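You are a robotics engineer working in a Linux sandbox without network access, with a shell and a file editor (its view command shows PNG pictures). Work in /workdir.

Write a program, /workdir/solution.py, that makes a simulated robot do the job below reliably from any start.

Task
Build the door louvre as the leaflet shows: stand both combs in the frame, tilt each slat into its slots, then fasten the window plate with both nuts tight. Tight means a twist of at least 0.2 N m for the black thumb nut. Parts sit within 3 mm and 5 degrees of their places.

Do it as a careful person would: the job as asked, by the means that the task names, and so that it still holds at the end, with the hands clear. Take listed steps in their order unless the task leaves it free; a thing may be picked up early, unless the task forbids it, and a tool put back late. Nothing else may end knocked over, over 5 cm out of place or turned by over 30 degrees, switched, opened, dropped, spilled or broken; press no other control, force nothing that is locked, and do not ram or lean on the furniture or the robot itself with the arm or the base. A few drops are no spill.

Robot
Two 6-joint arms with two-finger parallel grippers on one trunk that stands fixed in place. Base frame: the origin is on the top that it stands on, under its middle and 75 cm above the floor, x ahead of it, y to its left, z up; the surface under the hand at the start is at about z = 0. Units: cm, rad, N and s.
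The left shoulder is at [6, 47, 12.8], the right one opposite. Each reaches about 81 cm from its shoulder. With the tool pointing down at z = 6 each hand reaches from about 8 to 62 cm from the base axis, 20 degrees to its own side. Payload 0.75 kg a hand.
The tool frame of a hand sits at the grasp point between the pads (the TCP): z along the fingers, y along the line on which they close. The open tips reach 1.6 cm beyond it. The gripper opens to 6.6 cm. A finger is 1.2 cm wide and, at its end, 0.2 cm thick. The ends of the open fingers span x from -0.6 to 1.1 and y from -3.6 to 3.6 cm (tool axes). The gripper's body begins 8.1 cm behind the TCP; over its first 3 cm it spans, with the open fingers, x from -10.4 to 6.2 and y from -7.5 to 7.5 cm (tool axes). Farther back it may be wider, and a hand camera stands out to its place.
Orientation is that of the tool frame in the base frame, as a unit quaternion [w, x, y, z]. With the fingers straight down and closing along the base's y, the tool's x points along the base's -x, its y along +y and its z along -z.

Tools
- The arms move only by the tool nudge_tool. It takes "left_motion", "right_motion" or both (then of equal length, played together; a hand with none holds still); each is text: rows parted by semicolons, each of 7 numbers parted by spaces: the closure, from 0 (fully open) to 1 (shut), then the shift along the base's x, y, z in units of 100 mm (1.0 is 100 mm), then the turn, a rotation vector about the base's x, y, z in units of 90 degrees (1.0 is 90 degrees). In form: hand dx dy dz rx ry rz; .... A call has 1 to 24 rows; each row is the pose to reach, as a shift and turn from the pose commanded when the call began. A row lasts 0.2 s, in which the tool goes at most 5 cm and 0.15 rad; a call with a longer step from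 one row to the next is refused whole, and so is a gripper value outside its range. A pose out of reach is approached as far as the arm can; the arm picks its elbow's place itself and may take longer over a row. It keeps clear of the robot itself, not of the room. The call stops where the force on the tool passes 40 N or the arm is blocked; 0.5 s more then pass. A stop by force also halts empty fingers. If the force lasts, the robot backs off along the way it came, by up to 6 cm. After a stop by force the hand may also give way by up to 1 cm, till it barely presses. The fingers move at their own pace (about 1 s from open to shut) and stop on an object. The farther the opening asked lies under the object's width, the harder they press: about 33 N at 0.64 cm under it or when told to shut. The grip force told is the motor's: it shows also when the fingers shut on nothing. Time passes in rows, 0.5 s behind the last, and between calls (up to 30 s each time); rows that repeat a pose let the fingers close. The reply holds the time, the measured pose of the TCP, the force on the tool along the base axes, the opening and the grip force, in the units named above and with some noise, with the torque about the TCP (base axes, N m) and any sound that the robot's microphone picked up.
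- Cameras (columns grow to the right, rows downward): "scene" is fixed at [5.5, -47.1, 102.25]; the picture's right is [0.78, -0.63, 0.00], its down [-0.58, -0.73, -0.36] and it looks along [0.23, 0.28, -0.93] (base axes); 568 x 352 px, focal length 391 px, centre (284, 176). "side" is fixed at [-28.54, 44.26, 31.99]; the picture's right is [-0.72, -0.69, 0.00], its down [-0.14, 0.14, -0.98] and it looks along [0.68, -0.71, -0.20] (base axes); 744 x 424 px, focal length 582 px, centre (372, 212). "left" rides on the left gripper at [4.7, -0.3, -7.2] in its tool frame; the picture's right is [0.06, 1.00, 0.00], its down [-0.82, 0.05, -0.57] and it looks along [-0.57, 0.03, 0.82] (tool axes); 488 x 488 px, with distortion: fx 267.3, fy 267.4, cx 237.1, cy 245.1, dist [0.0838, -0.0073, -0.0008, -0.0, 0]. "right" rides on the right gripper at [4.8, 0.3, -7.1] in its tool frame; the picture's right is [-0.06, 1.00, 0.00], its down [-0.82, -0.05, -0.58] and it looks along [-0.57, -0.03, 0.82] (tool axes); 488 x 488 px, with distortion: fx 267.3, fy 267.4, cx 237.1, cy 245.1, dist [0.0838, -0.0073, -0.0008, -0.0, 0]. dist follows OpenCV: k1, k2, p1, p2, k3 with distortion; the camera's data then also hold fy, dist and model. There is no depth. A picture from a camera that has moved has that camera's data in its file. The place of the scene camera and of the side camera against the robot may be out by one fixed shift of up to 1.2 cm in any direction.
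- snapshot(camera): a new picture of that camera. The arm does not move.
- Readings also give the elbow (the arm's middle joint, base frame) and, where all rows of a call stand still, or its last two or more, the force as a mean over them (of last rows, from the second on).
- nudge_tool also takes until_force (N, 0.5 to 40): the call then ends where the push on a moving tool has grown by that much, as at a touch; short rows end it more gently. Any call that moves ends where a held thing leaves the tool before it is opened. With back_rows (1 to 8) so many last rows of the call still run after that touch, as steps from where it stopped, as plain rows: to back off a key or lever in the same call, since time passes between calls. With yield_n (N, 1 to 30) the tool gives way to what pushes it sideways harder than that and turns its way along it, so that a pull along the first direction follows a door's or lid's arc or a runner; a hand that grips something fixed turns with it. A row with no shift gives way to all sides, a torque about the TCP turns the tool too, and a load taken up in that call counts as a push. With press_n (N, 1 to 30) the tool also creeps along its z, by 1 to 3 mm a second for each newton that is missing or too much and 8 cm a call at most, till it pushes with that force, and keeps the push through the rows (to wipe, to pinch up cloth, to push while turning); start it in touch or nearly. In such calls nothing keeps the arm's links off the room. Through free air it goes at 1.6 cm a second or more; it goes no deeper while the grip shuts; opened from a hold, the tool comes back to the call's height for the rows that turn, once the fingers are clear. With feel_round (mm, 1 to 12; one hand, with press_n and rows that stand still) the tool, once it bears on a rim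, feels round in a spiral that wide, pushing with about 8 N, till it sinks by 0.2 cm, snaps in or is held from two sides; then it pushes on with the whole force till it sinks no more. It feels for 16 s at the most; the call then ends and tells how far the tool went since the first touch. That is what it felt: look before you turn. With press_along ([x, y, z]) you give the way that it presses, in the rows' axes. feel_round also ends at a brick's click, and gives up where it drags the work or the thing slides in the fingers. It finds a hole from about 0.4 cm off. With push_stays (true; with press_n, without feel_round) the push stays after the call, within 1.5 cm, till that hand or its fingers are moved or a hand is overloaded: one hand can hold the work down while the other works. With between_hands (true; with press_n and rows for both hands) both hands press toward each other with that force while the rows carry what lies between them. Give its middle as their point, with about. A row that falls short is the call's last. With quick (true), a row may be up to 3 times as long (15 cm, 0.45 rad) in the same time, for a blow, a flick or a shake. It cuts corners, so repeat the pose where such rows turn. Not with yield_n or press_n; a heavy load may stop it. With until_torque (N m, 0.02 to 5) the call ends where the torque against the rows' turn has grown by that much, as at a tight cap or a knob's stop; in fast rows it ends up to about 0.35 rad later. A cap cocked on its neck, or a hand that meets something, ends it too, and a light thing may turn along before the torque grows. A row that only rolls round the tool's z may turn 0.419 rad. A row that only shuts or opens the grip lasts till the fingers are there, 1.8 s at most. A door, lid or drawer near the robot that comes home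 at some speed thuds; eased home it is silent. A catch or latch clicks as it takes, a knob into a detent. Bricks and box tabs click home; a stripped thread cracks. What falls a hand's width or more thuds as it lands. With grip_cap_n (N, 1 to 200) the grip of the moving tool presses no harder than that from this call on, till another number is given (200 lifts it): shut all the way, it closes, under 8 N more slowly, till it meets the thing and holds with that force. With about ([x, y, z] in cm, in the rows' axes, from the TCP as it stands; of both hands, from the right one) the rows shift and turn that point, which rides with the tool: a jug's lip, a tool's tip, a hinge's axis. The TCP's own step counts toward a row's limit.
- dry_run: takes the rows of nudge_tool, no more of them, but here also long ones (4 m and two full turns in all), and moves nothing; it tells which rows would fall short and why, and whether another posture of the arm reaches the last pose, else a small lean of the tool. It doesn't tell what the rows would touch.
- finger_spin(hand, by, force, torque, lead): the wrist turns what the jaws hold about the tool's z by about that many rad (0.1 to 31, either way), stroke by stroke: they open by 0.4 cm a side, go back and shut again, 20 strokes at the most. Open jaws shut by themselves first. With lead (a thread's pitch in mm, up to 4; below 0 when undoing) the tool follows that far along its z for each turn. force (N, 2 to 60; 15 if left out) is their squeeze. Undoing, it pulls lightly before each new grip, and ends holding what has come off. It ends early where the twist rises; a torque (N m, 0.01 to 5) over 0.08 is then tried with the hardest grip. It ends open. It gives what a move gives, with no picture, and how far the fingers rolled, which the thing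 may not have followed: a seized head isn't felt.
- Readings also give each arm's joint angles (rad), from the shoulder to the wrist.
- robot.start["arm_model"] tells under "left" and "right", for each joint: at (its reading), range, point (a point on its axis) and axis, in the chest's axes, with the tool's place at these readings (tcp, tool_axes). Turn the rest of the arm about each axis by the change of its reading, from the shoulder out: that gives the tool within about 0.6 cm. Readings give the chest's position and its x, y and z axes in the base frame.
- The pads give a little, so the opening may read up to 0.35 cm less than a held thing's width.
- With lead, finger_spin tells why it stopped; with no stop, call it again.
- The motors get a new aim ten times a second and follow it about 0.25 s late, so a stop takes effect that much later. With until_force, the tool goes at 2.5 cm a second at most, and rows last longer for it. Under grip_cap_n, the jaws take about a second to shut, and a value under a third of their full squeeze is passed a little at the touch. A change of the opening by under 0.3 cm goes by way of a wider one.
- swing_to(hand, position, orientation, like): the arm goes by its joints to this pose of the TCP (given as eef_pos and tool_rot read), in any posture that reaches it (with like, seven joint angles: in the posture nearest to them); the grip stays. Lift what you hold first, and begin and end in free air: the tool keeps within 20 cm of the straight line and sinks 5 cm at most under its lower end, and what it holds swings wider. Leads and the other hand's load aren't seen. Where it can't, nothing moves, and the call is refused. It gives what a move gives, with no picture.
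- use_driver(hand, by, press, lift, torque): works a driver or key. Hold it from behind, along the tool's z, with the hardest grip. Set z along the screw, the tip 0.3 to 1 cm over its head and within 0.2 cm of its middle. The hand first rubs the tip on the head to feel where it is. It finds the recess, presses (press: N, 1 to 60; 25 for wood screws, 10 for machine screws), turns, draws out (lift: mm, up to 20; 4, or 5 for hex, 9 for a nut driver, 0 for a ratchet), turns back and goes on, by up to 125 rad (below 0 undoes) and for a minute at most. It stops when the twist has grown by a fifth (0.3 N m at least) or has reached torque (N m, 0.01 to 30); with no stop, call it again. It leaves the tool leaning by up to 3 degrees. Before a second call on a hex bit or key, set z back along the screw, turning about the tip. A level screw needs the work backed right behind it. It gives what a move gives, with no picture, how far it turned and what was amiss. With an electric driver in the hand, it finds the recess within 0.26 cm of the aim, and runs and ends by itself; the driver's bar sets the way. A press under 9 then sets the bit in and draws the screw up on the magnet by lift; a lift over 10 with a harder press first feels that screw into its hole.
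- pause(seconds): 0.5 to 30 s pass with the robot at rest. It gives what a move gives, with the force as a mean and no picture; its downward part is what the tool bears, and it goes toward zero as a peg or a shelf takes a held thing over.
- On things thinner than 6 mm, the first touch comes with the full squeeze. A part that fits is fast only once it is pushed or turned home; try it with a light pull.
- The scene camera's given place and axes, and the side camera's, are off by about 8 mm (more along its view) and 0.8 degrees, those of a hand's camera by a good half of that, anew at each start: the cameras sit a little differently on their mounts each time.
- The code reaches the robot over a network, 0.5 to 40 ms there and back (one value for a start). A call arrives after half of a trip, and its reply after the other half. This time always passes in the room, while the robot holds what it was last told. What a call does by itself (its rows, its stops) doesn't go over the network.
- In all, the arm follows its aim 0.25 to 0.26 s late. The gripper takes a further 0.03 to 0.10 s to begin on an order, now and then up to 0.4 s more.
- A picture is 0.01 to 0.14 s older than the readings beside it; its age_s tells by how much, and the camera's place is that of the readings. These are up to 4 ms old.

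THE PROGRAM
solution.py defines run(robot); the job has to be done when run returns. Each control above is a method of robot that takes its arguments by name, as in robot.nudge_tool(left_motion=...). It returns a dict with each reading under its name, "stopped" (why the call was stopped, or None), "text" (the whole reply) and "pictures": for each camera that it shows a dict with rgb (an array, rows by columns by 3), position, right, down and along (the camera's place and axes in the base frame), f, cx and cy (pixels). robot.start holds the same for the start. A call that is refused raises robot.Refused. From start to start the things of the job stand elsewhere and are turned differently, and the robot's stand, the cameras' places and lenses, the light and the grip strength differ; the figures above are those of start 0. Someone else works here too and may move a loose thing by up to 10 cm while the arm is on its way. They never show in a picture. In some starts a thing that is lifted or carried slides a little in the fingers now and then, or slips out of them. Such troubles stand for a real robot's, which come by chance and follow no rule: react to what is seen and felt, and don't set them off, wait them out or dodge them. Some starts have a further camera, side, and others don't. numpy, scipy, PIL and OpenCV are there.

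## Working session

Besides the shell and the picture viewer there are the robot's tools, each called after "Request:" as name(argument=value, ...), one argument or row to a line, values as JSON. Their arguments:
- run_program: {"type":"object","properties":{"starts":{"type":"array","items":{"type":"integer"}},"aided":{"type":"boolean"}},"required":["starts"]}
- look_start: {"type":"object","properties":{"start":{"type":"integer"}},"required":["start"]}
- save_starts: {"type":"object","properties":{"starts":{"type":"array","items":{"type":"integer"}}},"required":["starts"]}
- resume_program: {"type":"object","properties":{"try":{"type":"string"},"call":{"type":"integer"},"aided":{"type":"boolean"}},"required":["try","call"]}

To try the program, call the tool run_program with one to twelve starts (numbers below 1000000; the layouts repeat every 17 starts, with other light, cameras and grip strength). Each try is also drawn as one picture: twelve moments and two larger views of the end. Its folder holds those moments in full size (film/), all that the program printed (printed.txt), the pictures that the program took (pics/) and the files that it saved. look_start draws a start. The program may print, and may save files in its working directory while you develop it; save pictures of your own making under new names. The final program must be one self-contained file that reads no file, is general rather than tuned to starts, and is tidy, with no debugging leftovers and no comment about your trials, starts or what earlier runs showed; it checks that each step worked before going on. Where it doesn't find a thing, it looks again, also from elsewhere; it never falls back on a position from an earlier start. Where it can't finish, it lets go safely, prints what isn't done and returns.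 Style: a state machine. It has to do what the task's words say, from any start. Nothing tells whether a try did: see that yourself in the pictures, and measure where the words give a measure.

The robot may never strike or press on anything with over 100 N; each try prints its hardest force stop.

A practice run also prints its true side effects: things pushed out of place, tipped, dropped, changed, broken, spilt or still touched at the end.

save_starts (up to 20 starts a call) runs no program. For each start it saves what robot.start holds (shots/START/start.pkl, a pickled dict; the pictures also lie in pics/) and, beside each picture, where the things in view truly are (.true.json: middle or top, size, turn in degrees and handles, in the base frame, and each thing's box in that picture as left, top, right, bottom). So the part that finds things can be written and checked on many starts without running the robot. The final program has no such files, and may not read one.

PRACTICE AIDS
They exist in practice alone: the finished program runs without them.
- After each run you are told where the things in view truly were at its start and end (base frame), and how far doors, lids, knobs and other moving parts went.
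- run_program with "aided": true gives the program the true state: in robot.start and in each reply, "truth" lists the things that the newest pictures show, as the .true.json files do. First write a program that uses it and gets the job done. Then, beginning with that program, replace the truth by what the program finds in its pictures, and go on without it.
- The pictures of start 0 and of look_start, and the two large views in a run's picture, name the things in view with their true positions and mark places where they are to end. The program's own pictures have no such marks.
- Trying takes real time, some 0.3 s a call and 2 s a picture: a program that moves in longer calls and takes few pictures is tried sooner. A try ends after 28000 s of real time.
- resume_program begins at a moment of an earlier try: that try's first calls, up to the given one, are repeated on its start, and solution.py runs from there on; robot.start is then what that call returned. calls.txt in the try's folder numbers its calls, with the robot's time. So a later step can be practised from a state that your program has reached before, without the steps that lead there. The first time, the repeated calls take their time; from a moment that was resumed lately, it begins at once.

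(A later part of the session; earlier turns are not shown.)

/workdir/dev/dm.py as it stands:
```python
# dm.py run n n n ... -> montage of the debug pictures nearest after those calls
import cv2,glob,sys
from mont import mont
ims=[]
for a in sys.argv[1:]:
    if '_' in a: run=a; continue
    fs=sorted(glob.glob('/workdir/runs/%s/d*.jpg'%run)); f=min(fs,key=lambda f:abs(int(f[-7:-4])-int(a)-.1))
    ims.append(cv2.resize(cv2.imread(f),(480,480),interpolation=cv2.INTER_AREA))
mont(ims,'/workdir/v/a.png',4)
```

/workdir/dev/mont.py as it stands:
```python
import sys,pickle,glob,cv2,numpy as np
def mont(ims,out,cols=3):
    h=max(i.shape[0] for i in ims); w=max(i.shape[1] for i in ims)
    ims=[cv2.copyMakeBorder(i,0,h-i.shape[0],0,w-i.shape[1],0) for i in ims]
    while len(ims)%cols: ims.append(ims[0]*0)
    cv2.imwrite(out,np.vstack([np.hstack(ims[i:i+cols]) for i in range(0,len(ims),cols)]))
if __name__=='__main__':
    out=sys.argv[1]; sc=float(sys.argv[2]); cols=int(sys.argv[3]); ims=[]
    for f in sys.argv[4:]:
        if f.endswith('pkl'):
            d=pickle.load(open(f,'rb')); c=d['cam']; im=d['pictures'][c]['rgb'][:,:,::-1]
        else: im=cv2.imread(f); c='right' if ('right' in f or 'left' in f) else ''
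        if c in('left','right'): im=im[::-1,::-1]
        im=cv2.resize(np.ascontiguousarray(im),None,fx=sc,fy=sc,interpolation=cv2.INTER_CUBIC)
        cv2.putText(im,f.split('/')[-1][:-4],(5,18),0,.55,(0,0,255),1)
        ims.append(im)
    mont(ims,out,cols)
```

```bash
cd /workdir/dev; cat q17.py; ls ../runs/029_start86/d*.jpg | tr '\n' ' '; python3 dm.py 029_start86 30 40 52 60
```

```text
from s1 import *
for f in sys.argv[1:]:
    job,_=thaw('/workdir/runs/'+f+'.pkl'); job.fumbles=[]; job.clues=[]; K=shift(36.2,-24.5)@inv(job.bench.board.pose); t=time.time(); P=job.part.pose
    o=sorted(job.picks(),key=lambda o:o[0]); print(f,carry(K,P[:3,3]),'n',P[:3,2],len(o),'%.1fs'%(time.time()-t))
    for c,a,p,w in o[:2]: print('  pick %.2f'%c,a.side,w,carry(K@p,TIP),'z',p[:3,2],'tips in part',carry(inv(P)@p,fingertips(w)).ravel())
    o=sorted(job.shoves(),key=lambda o:o[0]); seen=[]
    for c,a,p,q in o:
        if len(seen)<2 and not any(np.allclose(q[:3,3],s,atol=.6) for s in seen): print('  shove %.2f'%c,a.side,carry(K@p,TIP),carry(K@q,TIP)); seen.append(q[:3,3])
../runs/029_start86/d016.jpg ../runs/029_start86/d028.jpg ../runs/029_start86/d030.jpg ../runs/029_start86/d036.jpg ../runs/029_start86/d038.jpg ../runs/029_start86/d040.jpg ../runs/029_start86/d050.jpg ../runs/029_start86/d052.jpg ../runs/029_start86/d058.jpg ../runs/029_start86/d060.jpg ../runs/029_start86/d066.jpg ../runs/029_start86/d068.jpg ../runs/029_start86/d074.jpg ../runs/029_start86/d076.jpg ../runs/029_start86/d082.jpg ../runs/029_start86/d084.jpg ../runs/029_start86/d090.jpg ../runs/029_start86/d092.jpg ../runs/029_start86/d094.jpg ../runs/029_start86/d096.jpg 
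```

View /workdir/v/a.png

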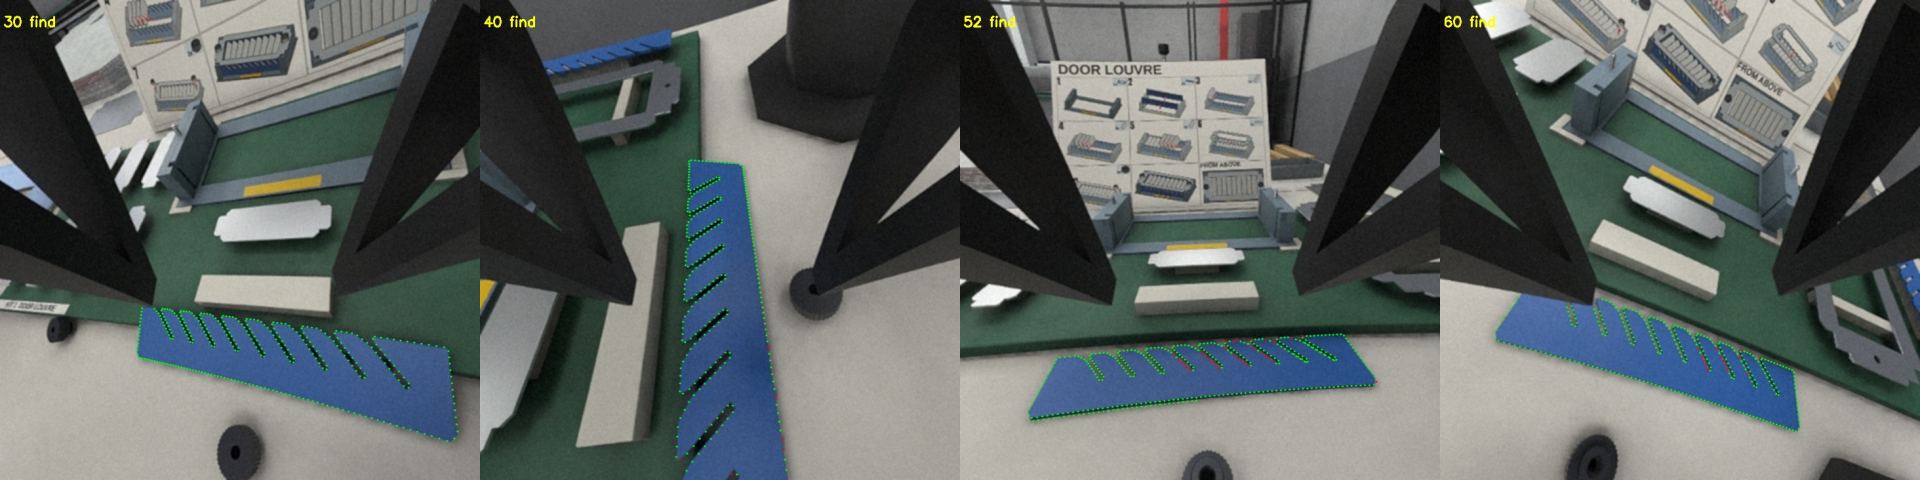

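```bash
cd /workdir/dev; python3 q17.py 029_start86/s030 029_start86/s038 029_start86/s052 029_start86/s084; cat ../src/40_bench.py | sed -n 1,151p
```

```text
029_start86/s030 [ 20.95 -24.17   1.09] n [-0.37  0.    0.93] 0 0.1s
  shove 0.96 right [ 23.9  -14.     1.52] [ 21.59 -21.97   1.52]
  shove 1.01 right [ 23.9  -14.     1.52] [ 22.7  -18.13   1.52]
029_start86/s038 [ 20.31 -25.26   0.86] n [-0.33  0.    0.94] 9 0.1s
  pick 1.94 right 4.4 [ 20.48 -23.16   0.11] z [ 0.22 -0.   -0.98] tips in part [-2.1  -2.28 -0.49 -2.1   2.09 -1.03]
  pick 2.13 right 4.4 [ 20.49 -21.01   0.11] z [ 0.22 -0.   -0.98] tips in part [-4.25 -2.28 -0.49 -4.25  2.09 -1.03]
  shove 0.59 right [ 23.07 -15.02   1.14] [ 20.91 -23.04   1.14]
  shove 0.81 right [ 23.44 -30.69   1.13] [ 20.29 -25.23   1.13]
029_start86/s052 [ 18.98 -25.13   0.15] n [-0. -0.  1.] 0 0.1s
  shove 0.99 right [ 18.49 -12.28  -0.3 ] [ 18.65 -16.58  -0.3 ]
  shove 1.08 right [ 18.49 -12.28  -0.3 ] [ 18.73 -18.58  -0.3 ]
029_start86/s084 [ 19.01 -37.97   0.15] n [-0. -0.  1.] 0 0.1s
  shove 0.95 right [ 18.89 -25.12  -0.3 ] [ 18.93 -29.42  -0.3 ]
  shove 1.02 right [ 18.89 -25.12  -0.3 ] [ 18.95 -31.42  -0.3 ]


# ---------------------------------------------------------------------------------------------
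# What lies where
# ---------------------------------------------------------------------------------------------

class Part:
    """A thing on the bench. Grip is its pose in the tool that holds it, seat that in the frame once fitted."""

    def __init__(self, shape, place=None):
        self.shape, self.place = shape, place
        self.holder, self.grip, self.seat, self.on_rest = None, None, None, place is not None

    @property
    def pose(self):
        return self.holder.pose @ self.grip if self.holder else self.place

    @pose.setter
    def pose(self, pose):
        self.place, self.grip = pose, inv(self.holder.pose) @ pose if self.holder else None

    @property
    def overhangs(self):
        """Whether the part lies on its rest, so that another can slide under its rim."""
        return self.on_rest and self.shape not in (BOARD, FRAME)

    def give_to(self, arm):
        pose = self.pose
        if self.holder:
            self.holder.load = None
        if arm:
            arm.load = self
        self.holder, self.on_rest = arm, False
        self.pose = pose


def kit_parts(board):
    rests = ([(BOARD, shift()), (FRAME, FRAME_REST), (PLATE, PLATE_REST)]
             + [(COMB, rest) for rest in COMB_RESTS] + [(SLAT, rest) for rest in SLAT_RESTS])
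    return [Part(shape, board @ rest) for shape, rest in rests]


def find_board(view):
    """The kitting board's pose in a fixed camera's picture, from its green and the blue combs; or None."""
    cell, into = 0.5, inv(view.told)
    ground = np.stack(np.meshgrid(np.arange(-10, 90, cell), np.arange(-90, 70, cell), [2.0]), -1)[:, :, 0]
    points = carry(into, ground)
    green, blue = ((view.at(mask, view.project(points)) & view.shows(points)).astype(np.float32)
                   for mask in (view.is_green, view.is_blue))
    patch = np.stack(np.meshgrid(*[np.arange(-45, 45.1, cell)] * 2, [0.0]), -1)[:, :, 0]

    def covers(pose, half):
        return (np.abs(carry(inv(pose), patch)[..., :2]) < half).all(-1).astype(np.float32)

    guesses = []
    for yaw in range(0, 360, 3):
        combs = sum(covers(rz(yaw) @ rest, np.add(COMB_HALF, 0.5)) for rest in COMB_RESTS)
        score = (cv2.filter2D(green, -1, covers(rz(yaw), BOARD_HALF), borderType=cv2.BORDER_CONSTANT)
                 + cv2.filter2D(blue, -1, 3 * combs, borderType=cv2.BORDER_CONSTANT))
        guesses.append((score.max(), yaw, *ground.reshape(-1, 3)[score.argmax(), :2]))
    _, yaw, x, y = max(guesses)
    board = into @ shift(x, y) @ rz(yaw)
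    for cov, tries in ((spread(1.2, (0.8, 0.8, 2)), 400), (spread(0.3, 0.4), 20)):
        fit = view.fit([(part.shape, part.pose) for part in kit_parts(board)], board, cov, tries=tries)
        board = fit.pose
    board = view.told @ board
    return shift(*board[:2, 3]) @ turn(EZ * np.arctan2(board[1, 0], board[0, 0])) if fit.good(0.45, 400) else None


class Bench:
    """The parts, and the looks that keep them and the arms' calibration up to date."""

    def __init__(self, robot, body):
        self.robot, self.body, self.parts = robot, body, []

    def lay_out(self, board):
        self.parts = kit_parts(board) + [Part(NUT), Part(NUT)]
        self.board, self.frame = self.parts[:2]
        self.frame.seat = shift()

    def picture(self, camera):
        return View(self.robot.snapshot(camera=camera)["pictures"][camera])

    def known(self, *besides):
        return [part for part in self.parts if part.pose is not None and part not in besides]

    def terrain(self, *besides, spare=1.5):
        bodies = [(part.shape, part.pose) for part in self.known(*besides) if not part.holder]
        return Terrain(bodies + [(LEAFLET, self.board.pose)], spare)

    @staticmethod
    def bodies(view, parts):
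        return [(part.shape, inv(view.camera) @ part.pose) for part in parts]

    def learn_mount(self, arm, view):
        """Finds the camera's place on the hand from where the fingers show."""
        calibration, mount = arm.calibration, arm.calibration.mount()
        for _ in range(3):
            fit = view.fit([(finger_edges(arm.width), inv(mount))], np.eye(4), spread(0.4, 0.35), tries=120)
            mount = mount @ inv(fit.pose)
            if fit.good(0.85):
                calibration.learn(calibration.mount, mount, fit.cov + spread(0.05, 0.1))
                return True
        return False

    def look(self, arm, view=None):
        """Takes a picture with the hand's camera and calibrates the arm on the parts that lie still."""
        view = view or self.picture(arm.side)
        view.camera = arm.camera
        for hand in self.body.arms:
            block_fingers(view, inv(hand.pose) @ view.camera, hand.width)
        model = arm.calibration.camera_model(arm.joints)
        doubt = arm.calibration.doubt(model)
        still = [part for part in self.parts if part.on_rest or part.seat is not None]
        tries = int(np.clip(200 * np.sqrt(np.trace(doubt[:3, :3])), 20, 600))
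        bodies, screens = self.bodies(view, still), self.bodies(view, self.known(*still))
        fit = view.fit(bodies, np.eye(4), doubt + spread(0.12, 0.25), screens, tries)
        view.calibrated = fit.good(0.6, 120)
        if fit.share < 0.6 and fit.visible.sum() > 250:
            fit = view.fit(bodies, np.eye(4), 9 * doubt + spread(0.4, 1), screens, 800)
            view.calibrated = fit.good(0.72, 200)
            if view.calibrated:
                arm.calibration.reopen()
        if view.calibrated:
            arm.calibration.learn(model, view.camera @ inv(fit.pose), fit.cov + spread(0.025, 0.05))
            view.camera = arm.camera
        return view

    def measure(self, view, part, cov, guess=None, tries=40):
        """Fits one part near a guess, with this covariance in its own frame; the fit's pose is in the world."""
        pose = inv(view.camera) @ (part.pose if guess is None else guess)
        fit = view.fit([(part.shape, pose)], pose, cov, self.bodies(view, self.known(part)), tries)
        fit.pose = view.camera @ fit.pose
        return fit

    def update(self, view, part, cov, share=0.7, points=25):
        """Moves the part to where the picture shows it; tells whether it does."""
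        fit = self.measure(view, part, cov, tries=120)
        if fit.good(share, points):
            part.pose = fit.pose
        return fit.good(share, points)

    def follow_frame(self, view):
        """The frame has a little play in its stops; moves it, with all that is in it, to where it shows."""
        parts = [part for part in self.parts if part.seat is not None]
        rest = inv(view.camera) @ self.board.pose @ FRAME_REST
        fit = view.fit([(part.shape, rest @ part.seat) for part in parts], rest,
                       spread((0.1, 0.1, 0.05), (0.1, 0.1, 0.3)), self.bodies(view, self.known(*parts)), 20)
        for part in parts if fit.good(0.6, 60) else ():
            part.pose = view.camera @ fit.pose @ part.seat
        return view
```

```bash
cd /workdir/runs/029_start88; awk '/INJECT window/{f=1} f' log.txt | grep "== [srhptc]\|find\|grasp\|Setb\|push\|INJ\|SAYS\|meas\|TRUTH" | cut -c1-210 | awk '/== thread/{f=1} f' | head -90
```

```text
== thread call 585 t 1171 real 2081 steps left 2
  SAYS 586 nudge_tool stopped in row 3 (right hand): the held thing left the tool; the commanded pose is now the measured one | stopped= stopped in row 3 (right hand): the held thing left the tool; the commande
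Setback in thread: a move was stopped
== recover call 586 t 1172 real 2083 steps left 2
 588 1174.5 push  r [ 0.01  0.23  0.79  1.63 -0.55  0.12] F [ 1.2  0.1 -1.7] w 0.6
== search call 588 t 1174 real 2087 steps left 2
           find    0 7s ['0.80 [ 15.6 -13.7   0.5] y179 p0 r0'] TRUE black thumb nut [15.6, -13.6, 0.8] y99.0 t180
== pick call 592 t 1177 real 2101 steps left 2
           find    0 1s ['0.80 [ 15.5 -13.7   0.5] y0 p1 r15'] TRUE black thumb nut [15.6, -13.6, 0.8] y99.0 t180
           find    0 3s ['0.95 [ 15.6 -13.7   0.3] y48 p7 r8'] TRUE black thumb nut [15.6, -13.6, 0.8] y99.0 t180
           find    0 2s ['0.77 [ 15.6 -13.7   0.7] y47 p5 r18'] TRUE black thumb nut [15.6, -13.6, 0.8] y99.0 t180
           find    0 7s ['0.99 [ 15.5 -13.6   0.4] y1 p2 r5'] TRUE black thumb nut [15.6, -13.6, 0.8] y99.0 t180
           grasp   right 2.58 [ 15.5 -13.6   0.4] y154 p5 r3 tip [ 15.29 -13.45  -0.02] z [-0.05  0.09 -0.99]
== carry_on call 605 t 1219 real 2165 steps left 2
== thread call 605 t 1219 real 2165 steps left 2
           meas    0.66 29 [ 0.1  -0.    0.01 -0.12 -5.01 -0.  ]
 609 1228.4 push  r [-0.13  0.12 -0.24  0.15  0.32  0.21] F [ 3.   3.2 -0.6] w 2.48
 610 1229.5 push  r [-0.1   0.09  0.35  0.62 -0.36  0.3 ] F [-5.2 -3.6  1.9] w 2.48
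 612 1232.0 push  r [ 0.01  0.   -0.2   0.01 -0.    0.23] F [ 0.7 -0.4 -1.9] w 3.58
== check call 612 t 1232 real 2187 steps left 2
           meas    0.24 16 [-0.    0.02 -0.07 -0.01  0.03  0.  ]
           meas    0.19 13 [-0.   -0.   -0.07  0.04 -0.02 -0.  ]
           meas    0.00 0 [0. 0. 0. 0. 0. 0.]
           meas    0.00 0 [0. 0. 0. 0. 0. 0.]
   TRUTH black thumb nut [-0.3  0.4  0.4] 122.0 141   seen None
Setback in check: the part is not in its seat
== recover call 616 t 1235 real 2194 steps left 2
== search call 616 t 1235 real 2194 steps left 2
           find    0 5s [] TRUE 
           find    0 4s [] TRUE 
           find    0 4s [] TRUE 
           find    0 5s [] TRUE 
           find    0 5s [] TRUE 
           find    0 8s ['0.85 [ 41.5 -12.1   7.8] y60 p10 r57'] TRUE black thumb nut [42.1, -12.3, 7.6] y122.0 t141
== pick call 628 t 1273 real 2259 steps left 2
           find    0 3s [] TRUE 
           meas    0.47 31 [-0.2   0.19  0.02 -0.51 -1.03 -0.07]
Setback in pick: the part is not where it was
== recover call 630 t 1285 real 2274 steps left 2
== search call 630 t 1285 real 2274 steps left 2
           find    0 5s ['0.75 [ 42.2 -12.4   7.4] y175 p13 r7'] TRUE black thumb nut [42.1, -12.3, 7.6] y122.0 t141
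== pick call 632 t 1291 real 2284 steps left 2
== check call 632 t 1291 real 2284 steps left 2
           meas    0.18 12 [-0.01  0.03 -0.28 -0.04  0.05  0.  ]
           meas    0.27 18 [-0.   -0.02 -0.    0.06  0.03  0.  ]
           meas    0.00 0 [0. 0. 0. 0. 0. 0.]
           meas    0.00 0 [0. 0. 0. 0. 0. 0.]
   TRUTH black thumb nut [-0.3  0.4  0.4] 122.0 141   seen None
Setback in check: the part is not in its seat
== recover call 636 t 1300 real 2295 steps left 2
== search call 636 t 1300 real 2295 steps left 2
           find    0 3s ['0.74 [ 42.2 -12.5   7.3] y48 p11 r12'] TRUE black thumb nut [42.1, -12.3, 7.6] y122.0 t141
== pick call 638 t 1302 real 2302 steps left 2
== check call 638 t 1302 real 2302 steps left 2
           meas    0.34 23 [-0.    0.08 -0.29 -0.07 -0.02  0.  ]
           meas    0.21 14 [-0.   -0.   -0.03  0.02 -0.02  0.  ]
           meas    0.00 0 [0. 0. 0. 0. 0. 0.]
           meas    0.00 0 [0. 0. 0. 0. 0. 0.]
   TRUTH black thumb nut [-0.3  0.4  0.4] 122.0 141   seen None
Setback in check: the part is not in its seat
== recover call 642 t 1309 real 2310 steps left 2
== search call 642 t 1309 real 2310 steps left 2
           find    0 3s [] TRUE 
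           find    0 5s [] TRUE 
           find    0 4s [] TRUE 
           find    0 6s [] TRUE 
           find    0 5s [] TRUE 
           find    0 7s ['0.74 [ 41.4 -12.4   7.3] y81 p22 r16'] TRUE black thumb nut [42.1, -12.3, 7.6] y122.0 t141
== pick call 654 t 1344 real 2374 steps left 2
           find    0 6s [] TRUE 
           meas    0.31 20 [-0.02  0.2  -0.03  0.91 -0.83 -0.02]
Setback in pick: the part is not where it was
== recover call 656 t 1354 real 2391 steps left 2
== search call 656 t 1354 real 2391 steps left 2
           find    0 5s [] TRUE 
           find    0 4s [] TRUE 
           find    0 4s [] TRUE 
           find    0 4s [] TRUE 
           find    0 4s [] TRUE 
           find    0 7s [] TRUE 
           find    0 5s [] TRUE 
           find    0 2s [] TRUE 
           find    0 2s [] TRUE 
           find    0 4s [] TRUE 
           find    0 4s [] TRUE 
           find    0 1s [] TRUE 
           find    0 6s [] TRUE 
           find    0 0s [] TRUE 
           find    0 0s [] TRUE 
           find    0 1s [] TRUE 
```

```bash
cd /workdir/runs/029_start92; grep "== [srhp]\|find\|grasp\|Setb\|push\|INJ\|SAYS" log.txt | cut -c1-200 | awk '/INJECT comb right pick at . 32/{f=1} f' | head -60
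```

```text
INJECT comb right pick at [ 32.1 -28.5  11.3] w 0.0
Setback in relay: a move was stopped
== recover call 71 t 128 real 249 steps left 13
  73 130.6 push  l [ 0.05  0.07  0.56 -0.92 -0.09  0.31] F [ 1.8 -3.  -0.7] w 6.2
  75 132.9 push  r [ 0.27 -0.01  0.19  0.06 -0.94 -0.14] F [-0.5  0.3 -2.3] w 0.59
== search call 75 t 133 real 253 steps left 13
           find    1 10s ['0.28 [ 33.1 -29.9   2.3] y26 p0 r12'] TRUE comb plate [33.0, -29.8, 2.3] y26.0 t15
           find    2 9s ['0.55 [ 33.1 -29.9   2.3] y26 p0 r14'] TRUE comb plate [33.0, -29.8, 2.3] y26.0 t15
== pick call 81 t 144 real 289 steps left 13
           find    3 11s ['0.93 [ 33.1 -29.9   2.3] y26 p0 r14'] TRUE comb plate [33.0, -29.8, 2.3] y26.0 t15
  84 165.2 push  r [-0.03 -0.23  0.66 -0.25 -0.02 -0.59] F [-10.8  -2.2  36.1] w 5.71
           grasp   right 4.4 [ 33.1 -29.9   2.3] y26 p0 r14 tip [ 29.29 -31.83   1.46] z [ 0.06 -0.11 -0.99]
  SAYS 85 nudge_tool stopped in row 1 (right hand): the force on the tool passed its limit at 46 N (the readings are from after the stop); the commanded pose is now the measured one | stopped= stopped
Setback in pick: the fingers did not close on the part
== recover call 85 t 166 real 317 steps left 13
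  87 168.0 push  r [ 0.18  0.4   0.36  0.44 -0.28  0.26] F [-0.4 -0.1 -2. ] w 5.58
== search call 87 t 168 real 319 steps left 13
           find    1 6s ['0.34 [ 33.1 -30.4   2.2] y16 p1 r16'] TRUE comb plate [33.1, -30.4, 2.3] y16.0 t18
           find    2 10s ['0.62 [ 33.1 -30.4   2.3] y16 p1 r16'] TRUE comb plate [33.1, -30.4, 2.3] y16.0 t18
== pick call 92 t 178 real 346 steps left 13
           find    3 9s ['0.96 [ 33.1 -30.4   2.3] y16 p1 r16'] TRUE comb plate [33.1, -30.4, 2.3] y16.0 t18
  SAYS 95 nudge_tool stopped in row 6 (right hand): the force on the tool passed its limit at 48 N (the readings are from after the stop); the commanded pose is now the measured one | stopped= stopped
  95 197.7 push  r [-0.3  -0.03  1.13  0.39 -0.39 -0.58] F [-2.1 -0.3  5.3] w 5.68
           grasp   right 4.4 [ 33.1 -30.4   2.3] y16 p1 r16 tip [ 29.24 -31.54   1.24] z [ 0.23  0.02 -0.97]
Setback in pick: the fingers did not close on the part
== recover call 96 t 199 real 375 steps left 13
  98 201.4 push  r [ 0.23  0.22  0.53  0.66 -1.15  0.18] F [ 0.1 -0.3 -1.7] w 0.59
== search call 98 t 201 real 377 steps left 13
           find    1 5s ['0.31 [ 33.1 -29.8   1.7] y20 p1 r2'] TRUE comb plate [33.1, -29.8, 1.7] y20.0 t2
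           find    2 11s ['0.55 [ 33.1 -29.8   1.7] y20 p1 r1'] TRUE comb plate [33.1, -29.8, 1.7] y20.0 t2
== pick call 103 t 210 real 405 steps left 13
           find    3 14s ['0.92 [ 33.1 -29.8   1.7] y20 p1 r1'] TRUE comb plate [33.1, -29.8, 1.7] y20.0 t2
  SAYS 106 nudge_tool stopped in row 6 (right hand): the force on the tool passed its limit at 47 N (the readings are from after the stop); the commanded pose is now the measured one | stopped= stoppe
 106 230.9 push  r [-0.25 -0.11  1.32 -0.06  0.1  -0.31] F [-0.6 -0.7  6. ] w 5.71
           grasp   right 4.4 [ 33.1 -29.8   1.7] y20 p1 r1 tip [ 29.18 -31.26   1.11] z [ 0.04 -0.01 -1.  ]
Setback in pick: the fingers did not close on the part
== recover call 107 t 232 real 444 steps left 13
 109 234.6 push  r [ 0.08  0.11  0.33  0.38 -0.82 -0.35] F [ 0.5 -1.2 -2.3] w 0.59
== search call 109 t 235 real 447 steps left 13
           find    1 5s ['0.30 [ 33.1 -29.5   1.7] y23 p1 r2'] TRUE comb plate [33.1, -29.5, 1.7] y23.0 t2
           find    2 7s ['0.54 [ 33.1 -29.5   1.7] y23 p1 r2'] TRUE comb plate [33.1, -29.5, 1.7] y23.0 t2
== pick call 114 t 242 real 471 steps left 13
           find    3 11s ['0.89 [ 33.1 -29.5   1.7] y23 p1 r1'] TRUE comb plate [33.1, -29.5, 1.7] y23.0 t2
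  SAYS 117 nudge_tool stopped in row 6 (right hand): the force on the tool passed its limit at 45 N (the readings are from after the stop); the commanded pose is now the measured one | stopped= stoppe
 117 261.4 push  r [-0.61  0.04  0.79 -0.38  0.44  0.46] F [ 0.4  0.4 -2.1] w 5.71
           grasp   right 4.4 [ 33.1 -29.5   1.7] y23 p1 r1 tip [ 29.2  -31.15   1.08] z [ 0.04 -0.02 -1.  ]
Setback in pick: the fingers did not close on the part
== recover call 118 t 263 real 496 steps left 13
 120 265.1 push  r [ 0.31  0.36  0.71  0.53 -0.88  0.23] F [ 0.6 -0.7 -1.9] w 0.59
== search call 120 t 265 real 498 steps left 13
           find    1 5s ['0.31 [ 32.9 -29.2   1.7] y26 p1 r1'] TRUE comb plate [33.0, -29.2, 1.7] y26.0 t2
           find    2 14s ['0.52 [ 33.  -29.2   1.7] y26 p1 r2'] TRUE comb plate [33.0, -29.2, 1.7] y26.0 t2
== pick call 125 t 274 real 527 steps left 13
           find    3 13s ['0.92 [ 33.  -29.2   1.7] y26 p1 r1'] TRUE comb plate [33.0, -29.2, 1.7] y26.0 t2
 128 295.3 push  r [-0.25 -0.1   0.08 -0.15  0.15  0.61] F [-4.2 -1.4 13.9] w 5.68
           grasp   right 4.4 [ 33.  -29.2   1.7] y26 p1 r1 tip [ 29.18 -31.05   1.07] z [ 0.04 -0.02 -1.  ]
== relay call 130 t 298 real 566 steps left 13
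== hand_over call 138 t 311 real 586 steps left 13
== stand call 146 t 322 real 607 steps left 13
 153 335.8 push  r [ 0.3   0.03  1.03  0.6  -0.95  0.  ] F [-0.5  0.1 11.4] w 0.23
```

```bash
cd /workdir/runs/029_start92; grep "== [srhp]\|find\|grasp\|Setb\|push\|INJ\|SAYS" log.txt | cut -c1-170 | awk '/Setback in pick: no hand/{f=1} f' | grep -v "== recover\|== search" | head -34; echo ......;  grep "== [srhp]\|find\|grasp\|Setb\|push\|INJ\|SAYS\|grip" log.txt | cut -c1-170 | awk '/INJECT slat left pick at . 22.8/{f=1} f' | grep -v "== recover\|== search" | head -64
```

```text
Setback in pick: no hand can take the part as it lies
== shove call 201 t 410 real 757 steps left 11
 205 426.9 push  r [-0.02  0.1   0.04  0.04  0.41 -0.51] F [-1.2 -2.4 -0.2] w 0.0
 206 428.2 push  r [-0.02 -0.03 -0.03 -0.22  0.22 -0.33] F [-0.3 -0.6 -2.5] w 0.0
           find    1 2s ['0.33 [ 28.4 -23.    1.6] y89 p0 r23'] TRUE louvre slat [28.5, -23.1, 1.3] y0.0 t0
           find    2 5s ['0.63 [ 28.5 -23.1   1.3] y90 p0 r0'] TRUE louvre slat [28.5, -23.1, 1.3] y0.0 t0
== pick call 210 t 433 real 785 steps left 11
Setback in pick: no hand can take the part as it lies
== shove call 210 t 433 real 785 steps left 11
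  SAYS 213 nudge_tool stopped in row 9 (right hand): the force on the tool changed by as much as was asked; the commanded pose now lies on the row's line, as far along as
 213 442.0 push  r [-0.03 -8.31  0.14 -0.31  0.32  0.27] F [0.6 0.  4.2] w 0.0
 214 443.3 push  r [ 0.45  0.35  0.27  0.59 -0.89 -0.12] F [-0.7  0.  -1.9] w 0.0
           find    1 1s ['0.18 [ 28.2 -22.4   2.6] y91 p7 r34'] TRUE louvre slat [28.5, -23.1, 1.3] y0.0 t0
           find    2 3s ['0.15 [ 48.3 -35.9   7.9] y88 p0 r87'] TRUE louvre slat [42.5, -16.2, 4.4] y-90.0 t50
           find    3 3s ['0.15 [ 48.7 -36.    7.8] y88 p0 r79'] TRUE louvre slat [42.5, -16.2, 4.4] y-90.0 t50
           find    4 4s [] TRUE 
           find    1 2s ['0.13 [ 28.5 -22.6   3.2] y90 p21 r18'] TRUE louvre slat [28.5, -23.1, 1.3] y0.0 t0
           find    2 3s ['0.15 [ 47.  -21.6   8.7] y75 p6 r83'] TRUE louvre slat [42.5, -16.2, 4.4] y-90.0 t50
           find    3 3s ['0.16 [ 47.5 -21.6   6.9] y97 p10 r29'] TRUE louvre slat [42.5, -16.2, 4.4] y-90.0 t50
           find    4 4s [] TRUE 
           find    1 1s [] TRUE 
           find    1 1s ['0.15 [ 27.3 -22.6   3.3] y82 p9 r76'] TRUE louvre slat [28.5, -23.1, 1.3] y0.0 t0
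           find    2 4s ['0.15 [ 45.3 -24.2   2.4] y90 p0 r41'] TRUE louvre slat [42.5, -16.2, 4.4] y-90.0 t50
           find    3 7s ['0.14 [ 48.1 -33.    8.4] y104 p16 r59'] TRUE louvre slat [42.5, -16.2, 4.4] y-90.0 t50
           find    4 4s ['0.16 [ 47.7 -26.9   8.4] y89 p1 r73'] TRUE louvre slat [42.5, -16.2, 4.4] y-90.0 t50
           find    1 1s [] TRUE 
           find    1 2s [] TRUE 
           find    1 2s ['0.18 [ 40.9 -11.9   8. ] y1 p6 r62'] TRUE louvre slat [42.5, -16.2, 4.4] y-90.0 t50
           find    2 4s [] TRUE 
           find    1 2s [] TRUE 
           find    1 2s [] TRUE 
           find    1 2s ['0.13 [39.  19.9  2.3] y1 p8 r81'] TRUE louvre slat [43.6, 12.1, 2.8] y-90.0 t0
           find    2 3s [] TRUE 
           find    1 1s [] TRUE 
......
INJECT slat left pick at [ 22.8 -11.6  14.2] w 0.0
Setback in hand_over: a move was stopped
 425 923.5 grip  l [ 0.03 -0.01 -0.   -0.    0.15  0.16] F [ 0.5 -1.   0.8] w 0.59
 426 924.9 push  l [ 0.34  0.22  2.12 -2.85 -0.53 -0.51] F [ 2.6 -3.3 -0.6] w 0.59
           find    1 2s [] TRUE 
           find    1 3s ['0.22 [ 13.7 -15.3   0.1] y166 p0 r0'] TRUE louvre slat [13.7, -15.3, 0.1] y75.0 t180
           find    2 5s ['0.73 [ 13.8 -15.3   0.1] y165 p0 r0'] TRUE louvre slat [13.7, -15.3, 0.1] y75.0 t180
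== pick call 434 t 938 real 1739 steps left 9
           find    3 10s ['1.09 [ 13.7 -15.3   0.1] y166 p0 r0'] TRUE louvre slat [13.7, -15.3, 0.1] y75.0 t180
 437 952.7 push  r [-0.03 -0.21  0.2   0.    0.14 -0.67] F [-0.5 -1.9 11.2] w 4.85
           grasp   right 3.6 [ 13.7 -15.3   0.1] y166 p0 r0 tip [ 12.75 -15.05  -0.4 ] z [-0. -0. -1.]
 438 953.8 grip  r [-0.01 -0.01 -0.    0.12  0.12  0.12] F [-1.2 -0.1  7.7] w 3.46
== relay call 439 t 955 real 1763 steps left 9
 444 963.9 grip  l [ 0.11 -0.04 -0.18  0.22  0.5   0.  ] F [-0.7  4.4  0.1] w 3.46
 445 964.9 grip  r [ 0.02  0.   -0.02  0.    0.   -0.  ] F [0.1 0.7 0.8] w 5.18
== hand_over call 446 t 966 real 1783 steps left 9
 451 974.7 grip  r [ 0.01  0.05 -0.03  0.11  0.02  0.02] F [-0.7  0.5  1.9] w 0.1
 452 975.7 grip  l [-0.05 -0.01 -0.03  0.26 -0.15 -0.16] F [ 0.7 -2.  -2.1] w 5.18
== slot call 454 t 977 real 1802 steps left 9
 458 984.8 push  r [-0.01  0.08 -0.   -0.04 -0.12  0.1 ] F [2.6 4.2 0.8] w 0.07
== slide_home call 458 t 985 real 1815 steps left 9
 459 986.1 push  r [ 0.08  0.17  0.17  0.09 -0.25  0.14] F [ 2.8  3.3 -0.2] w 0.07
 460 987.1 grip  r [-0.   -0.04  0.01 -0.15  0.08 -0.05] F [ 0.8  1.8 -1.2] w 0.76
 461 988.6 push  r [ 0.1   0.02  0.3   0.47 -0.23  0.16] F [-2.5 -3.1 -0.5] w 0.76
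== pick call 463 t 991 real 1827 steps left 8
 466 995.9 push  l [ 0.18  0.1  -0.08  0.37  0.2  -0.22] F [ 0.  -0.7  0.4] w 4.88
           grasp   left 3.6 [29.8 -0.3  2.8] y0 p0 r0 tip [32.8  -0.28  1.82] z [ 0.  0. -1.]
 467 997.0 grip  l [-0.02  0.07 -0.21 -0.01  0.01  0.07] F [-0.5  1.   0.9] w 3.37
== hand_over call 468 t 998 real 1837 steps left 8
 473 1007.2 grip  r [ 0.07  0.05 -0.06  0.18 -0.19 -0.1 ] F [-0.3  0.8  2.1] w 0.07
 474 1008.1 grip  l [ 0.05  0.06  0.02 -0.08 -0.15 -0.01] F [ 1.  -1.1 -0.5] w 5.02
== slot call 476 t 1010 real 1856 steps left 8
 482 1019.6 push  r [ 0.04 -0.02  0.03  0.03 -0.13 -0.15] F [ 1.9  3.3 -0.5] w 0.07
== slide_home call 482 t 1020 real 1871 steps left 8
 483 1020.9 push  r [ 0.2   0.08  0.11  0.16 -0.21 -0.01] F [ 2.6  3.9 -0.3] w 0.07
 484 1021.9 grip  r [ 0.03 -0.12 -0.02  0.    0.07 -0.14] F [ 1.8  3.2 -0.7] w 0.76
 485 1023.4 push  r [-0.06  0.07  0.1   0.31 -0.21  0.05] F [-2.3 -3.3 -0.3] w 0.76
== pick call 487 t 1026 real 1882 steps left 7
 490 1034.0 push  l [ 0.03 -0.03  0.05 -0.37 -0.15 -0.24] F [-1.   0.1  1.3] w 4.88
           grasp   left 3.6 [43.6  5.9  2.8] y0 p0 r0 tip [40.62  5.95  1.82] z [-0. -0. -1.]
 491 1034.9 grip  l [ 0.03  0.01 -0.08  0.11 -0.    0.  ] F [-0.5  0.2  2.6] w 3.46
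== hand_over call 492 t 1036 real 1896 steps left 7
 499 1048.4 grip  r [ 0.01  0.01 -0.05 -0.   -0.    0.  ] F [-1.   0.5  1.3] w 0.07
 500 1049.3 grip  l [ 0.03 -0.   -0.02  0.    0.08  0.08] F [0.7 0.1 0.4] w 5.18
== slot call 502 t 1051 real 1920 steps left 7
 506 1058.2 push  r [-0.02  0.11  0.09  0.07 -0.26  0.02] F [2.4 1.9 0.9] w 0.07
== slide_home call 506 t 1058 real 1933 steps left 7
 507 1059.5 push  r [ 0.02 -0.01  0.07  0.03 -0.14  0.08] F [3.5 3.9 0. ] w 0.07
 508 1060.7 grip  r [-0.02 -0.04  0.02 -0.1   0.06 -0.16] F [ 2.   2.6 -1.6] w 0.76
 509 1062.2 push  r [-0.08 -0.02  0.35  0.45 -0.26  0.2 ] F [-2.9 -4.   0.3] w 0.76
== pick call 511 t 1064 real 1947 steps left 6
 514 1069.3 push  l [-0.   -0.08 -0.17  0.02 -0.37 -0.23] F [ 1.  -0.4  1.1] w 4.88
           grasp   left 3.6 [29.8  5.9  2.8] y0 p0 r0 tip [32.78  5.88  1.81] z [ 0.  0. -1.]
 515 1070.4 grip  l [-0.04  0.02 -0.03  0.12  0.11  0.01] F [ 1.4 -1.3  4. ] w 3.46
== hand_over call 516 t 1072 real 1959 steps left 6
  SAYS 517 nudge_tool stopped in row 14 (left hand): the held thing left the tool; the commanded pose is now the measured one | stopped= stopped in row 14 (left hand): th
Setback in hand_over: a move was stopped
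 518 1076.3 grip  l [-0.06  0.03 -0.07  0.18 -0.26 -0.29] F [-1.6  1.5 -0.7] w 0.59
 519 1077.7 push  l [ 0.22 -0.35  1.71 -1.58 -0.47 -0.17] F [ 2.9 -4.1 -1.7] w 0.59
 520 1078.4 grip  r [-0.   -0.01 -0.01  0.    0.    0.  ] F [0.6 1.3 0.7] w 1.95
 521 1079.8 push  r [-0.03  0.08  0.35  0.46 -0.47 -0.15] F [ 0.2 -0.2 -2.1] w 1.95
           find    1 2s ['0.44 [15.9 -5.6  0.1] y169 p0 r0'] TRUE louvre slat [15.9, -5.7, 0.1] y-102.0 t0
           find    2 4s ['0.85 [15.9 -5.7  0.1] y169 p0 r0'] TRUE louvre slat [15.9, -5.7, 0.1] y-102.0 t0
== pick call 527 t 1088 real 1989 steps left 6
```

```bash
cd /workdir/runs/029_start87; grep "== \|find\|grasp\|Setb\|push\|INJ\|SAYS\|grip" log.txt | cut -c1-260 | awk '/INJECT slat left pick at .29.8/{f=1} f' | head -48
```

```text
INJECT slat left pick at [29.8 -3.9  8.5] w 0.0
Setback in hand_over: a move was stopped
== recover call 323 t 627 real 1022 steps left 9
 324 628.1 grip  l [ 0.03 -0.02  0.02  0.03 -0.1   0.01] F [ 2.7 -2.9  0. ] w 0.6
 325 629.6 push  l [ 0.48 -0.18  2.68 -2.54 -1.63  0.28] F [-1.5  1.9 -0.7] w 0.6
== search call 325 t 630 real 1024 steps left 9
           find    1 2s ['0.20 [31.7 -3.6  2.4] y177 p3 r15'] TRUE louvre slat [31.8, -3.8, 1.8] y-90.0 t17
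           find    2 5s ['0.57 [31.8 -3.8  1.8] y179 p0 r17'] TRUE louvre slat [31.8, -3.8, 1.8] y-90.0 t17
== pick call 331 t 639 real 1041 steps left 9
Setback in pick: no hand can take the part as it lies
== shove call 331 t 639 real 1041 steps left 9
 333 647.1 grip  r [ 0.2  -0.02  0.01 -0.25 -0.46 -0.35] F [-0.9 -2.7  0.2] w 0.0
 335 654.1 push  r [ 0.12  0.06  0.27  0.25 -0.34  0.05] F [-2.7 -3.8 -0.3] w 0.0
 336 655.4 push  r [ 0.09  0.07 -0.13 -0.03  0.01  0.15] F [ 0.2  0.3 -1.8] w 0.0
== search call 336 t 655 real 1060 steps left 9
           find    1 1s ['0.36 [38.4 -4.2  1.5] y11 p1 r24'] TRUE louvre slat [38.5, -4.3, 1.3] y-78.0 t0
           find    2 10s ['0.80 [38.5 -4.3  1.3] y11 p0 r0'] TRUE louvre slat [38.5, -4.3, 1.3] y-78.0 t0
== pick call 340 t 660 real 1079 steps left 9
           find    3 5s ['1.28 [38.5 -4.3  1.3] y11 p0 r0'] TRUE louvre slat [38.5, -4.3, 1.3] y-78.0 t0
 343 672.9 push  r [-0.04 -0.01  0.19  0.05 -0.32 -0.23] F [-0.1 -0.8  9. ] w 4.8
           grasp   right 3.6 [38.5 -4.3  1.3] y11 p0 r0 tip [37.5  -4.52  0.8 ] z [ 0.  0. -1.]
 344 673.9 grip  r [0.01 0.02 0.01 0.   0.   0.  ] F [-0.4 -1.6  7.8] w 3.49
== carry_on call 345 t 675 real 1102 steps left 9
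== relay call 345 t 675 real 1102 steps left 9
 350 684.3 grip  l [ 0.08 -0.04 -0.06  0.16 -0.01  0.16] F [-1.2  2.2  0.5] w 3.49
 351 685.2 grip  r [-0.03 -0.01 -0.02 -0.01 -0.08  0.24] F [ 0.9  1.2 -1.4] w 5.21
== hand_over call 352 t 687 real 1122 steps left 9
 359 698.3 grip  r [ 0.04  0.03 -0.01  0.1   0.12  0.36] F [-0.4  1.   0.9] w 0.12
 360 699.3 grip  l [ 0.06 -0.01  0.01  0.16 -0.09  0.24] F [ 1.8 -2.6 -2.5] w 5.21
== gauge call 361 t 701 real 1144 steps left 9
== slot call 362 t 701 real 1145 steps left 9
 367 708.8 push  r [ 0.08 -0.16 -0.03  0.06  0.23  0.06] F [1.9 4.4 0.1] w 0.11
== slide_home call 367 t 709 real 1166 steps left 9
 368 710.2 push  r [ 0.03  0.07  0.05 -0.01  0.19  0.1 ] F [ 1.9  4.  -0.7] w 0.11
 369 711.1 grip  r [-0.   -0.02  0.02  0.   -0.    0.  ] F [ 1.5  2.8 -0.9] w 0.79
 370 712.6 push  r [0.05 0.2  0.09 0.29 0.25 0.21] F [-1.8 -3.3  0.8] w 0.79
== check call 370 t 713 real 1174 steps left 9
== done call 372 t 715 real 1178 steps left 9
== choose call 372 t 715 real 1178 steps left 8
== pick call 372 t 715 real 1178 steps left 8
           find    1 4s ['0.34 [29.8 -2.3  2. ] y179 p0 r26'] TRUE louvre slat [29.6, -2.3, 2.2] y-90.0 t30
           find    2 7s ['0.71 [29.7 -2.3  2.2] y179 p0 r27'] TRUE louvre slat [29.6, -2.3, 2.2] y-90.0 t30
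 377 733.9 push  r [ 0.1  -0.2   0.39 -0.02 -0.36 -0.1 ] F [ 1.9 -2.7  7.4] w 4.89
           grasp   right 3.6 [29.7 -2.3  2.2] y179 p0 r27 tip [33.29 -2.04  1.28] z [-0.    0.23 -0.97]
 378 735.0 grip  r [-0.04 -0.09 -0.19 -0.11  0.25 -0.21] F [-0.9 -3.9  6. ] w 3.4
== carry_on call 379 t 736 real 1211 steps left 8
== show call 379 t 736 real 1211 steps left 8
  SAYS 380 nudge_tool stopped in row 17 (left hand): the arm was blocked (arm near the other arm); the commanded pose is now the measured one | stopped= stopped in row 17 (left hand): the arm was blocked (arm near the other arm); the
```

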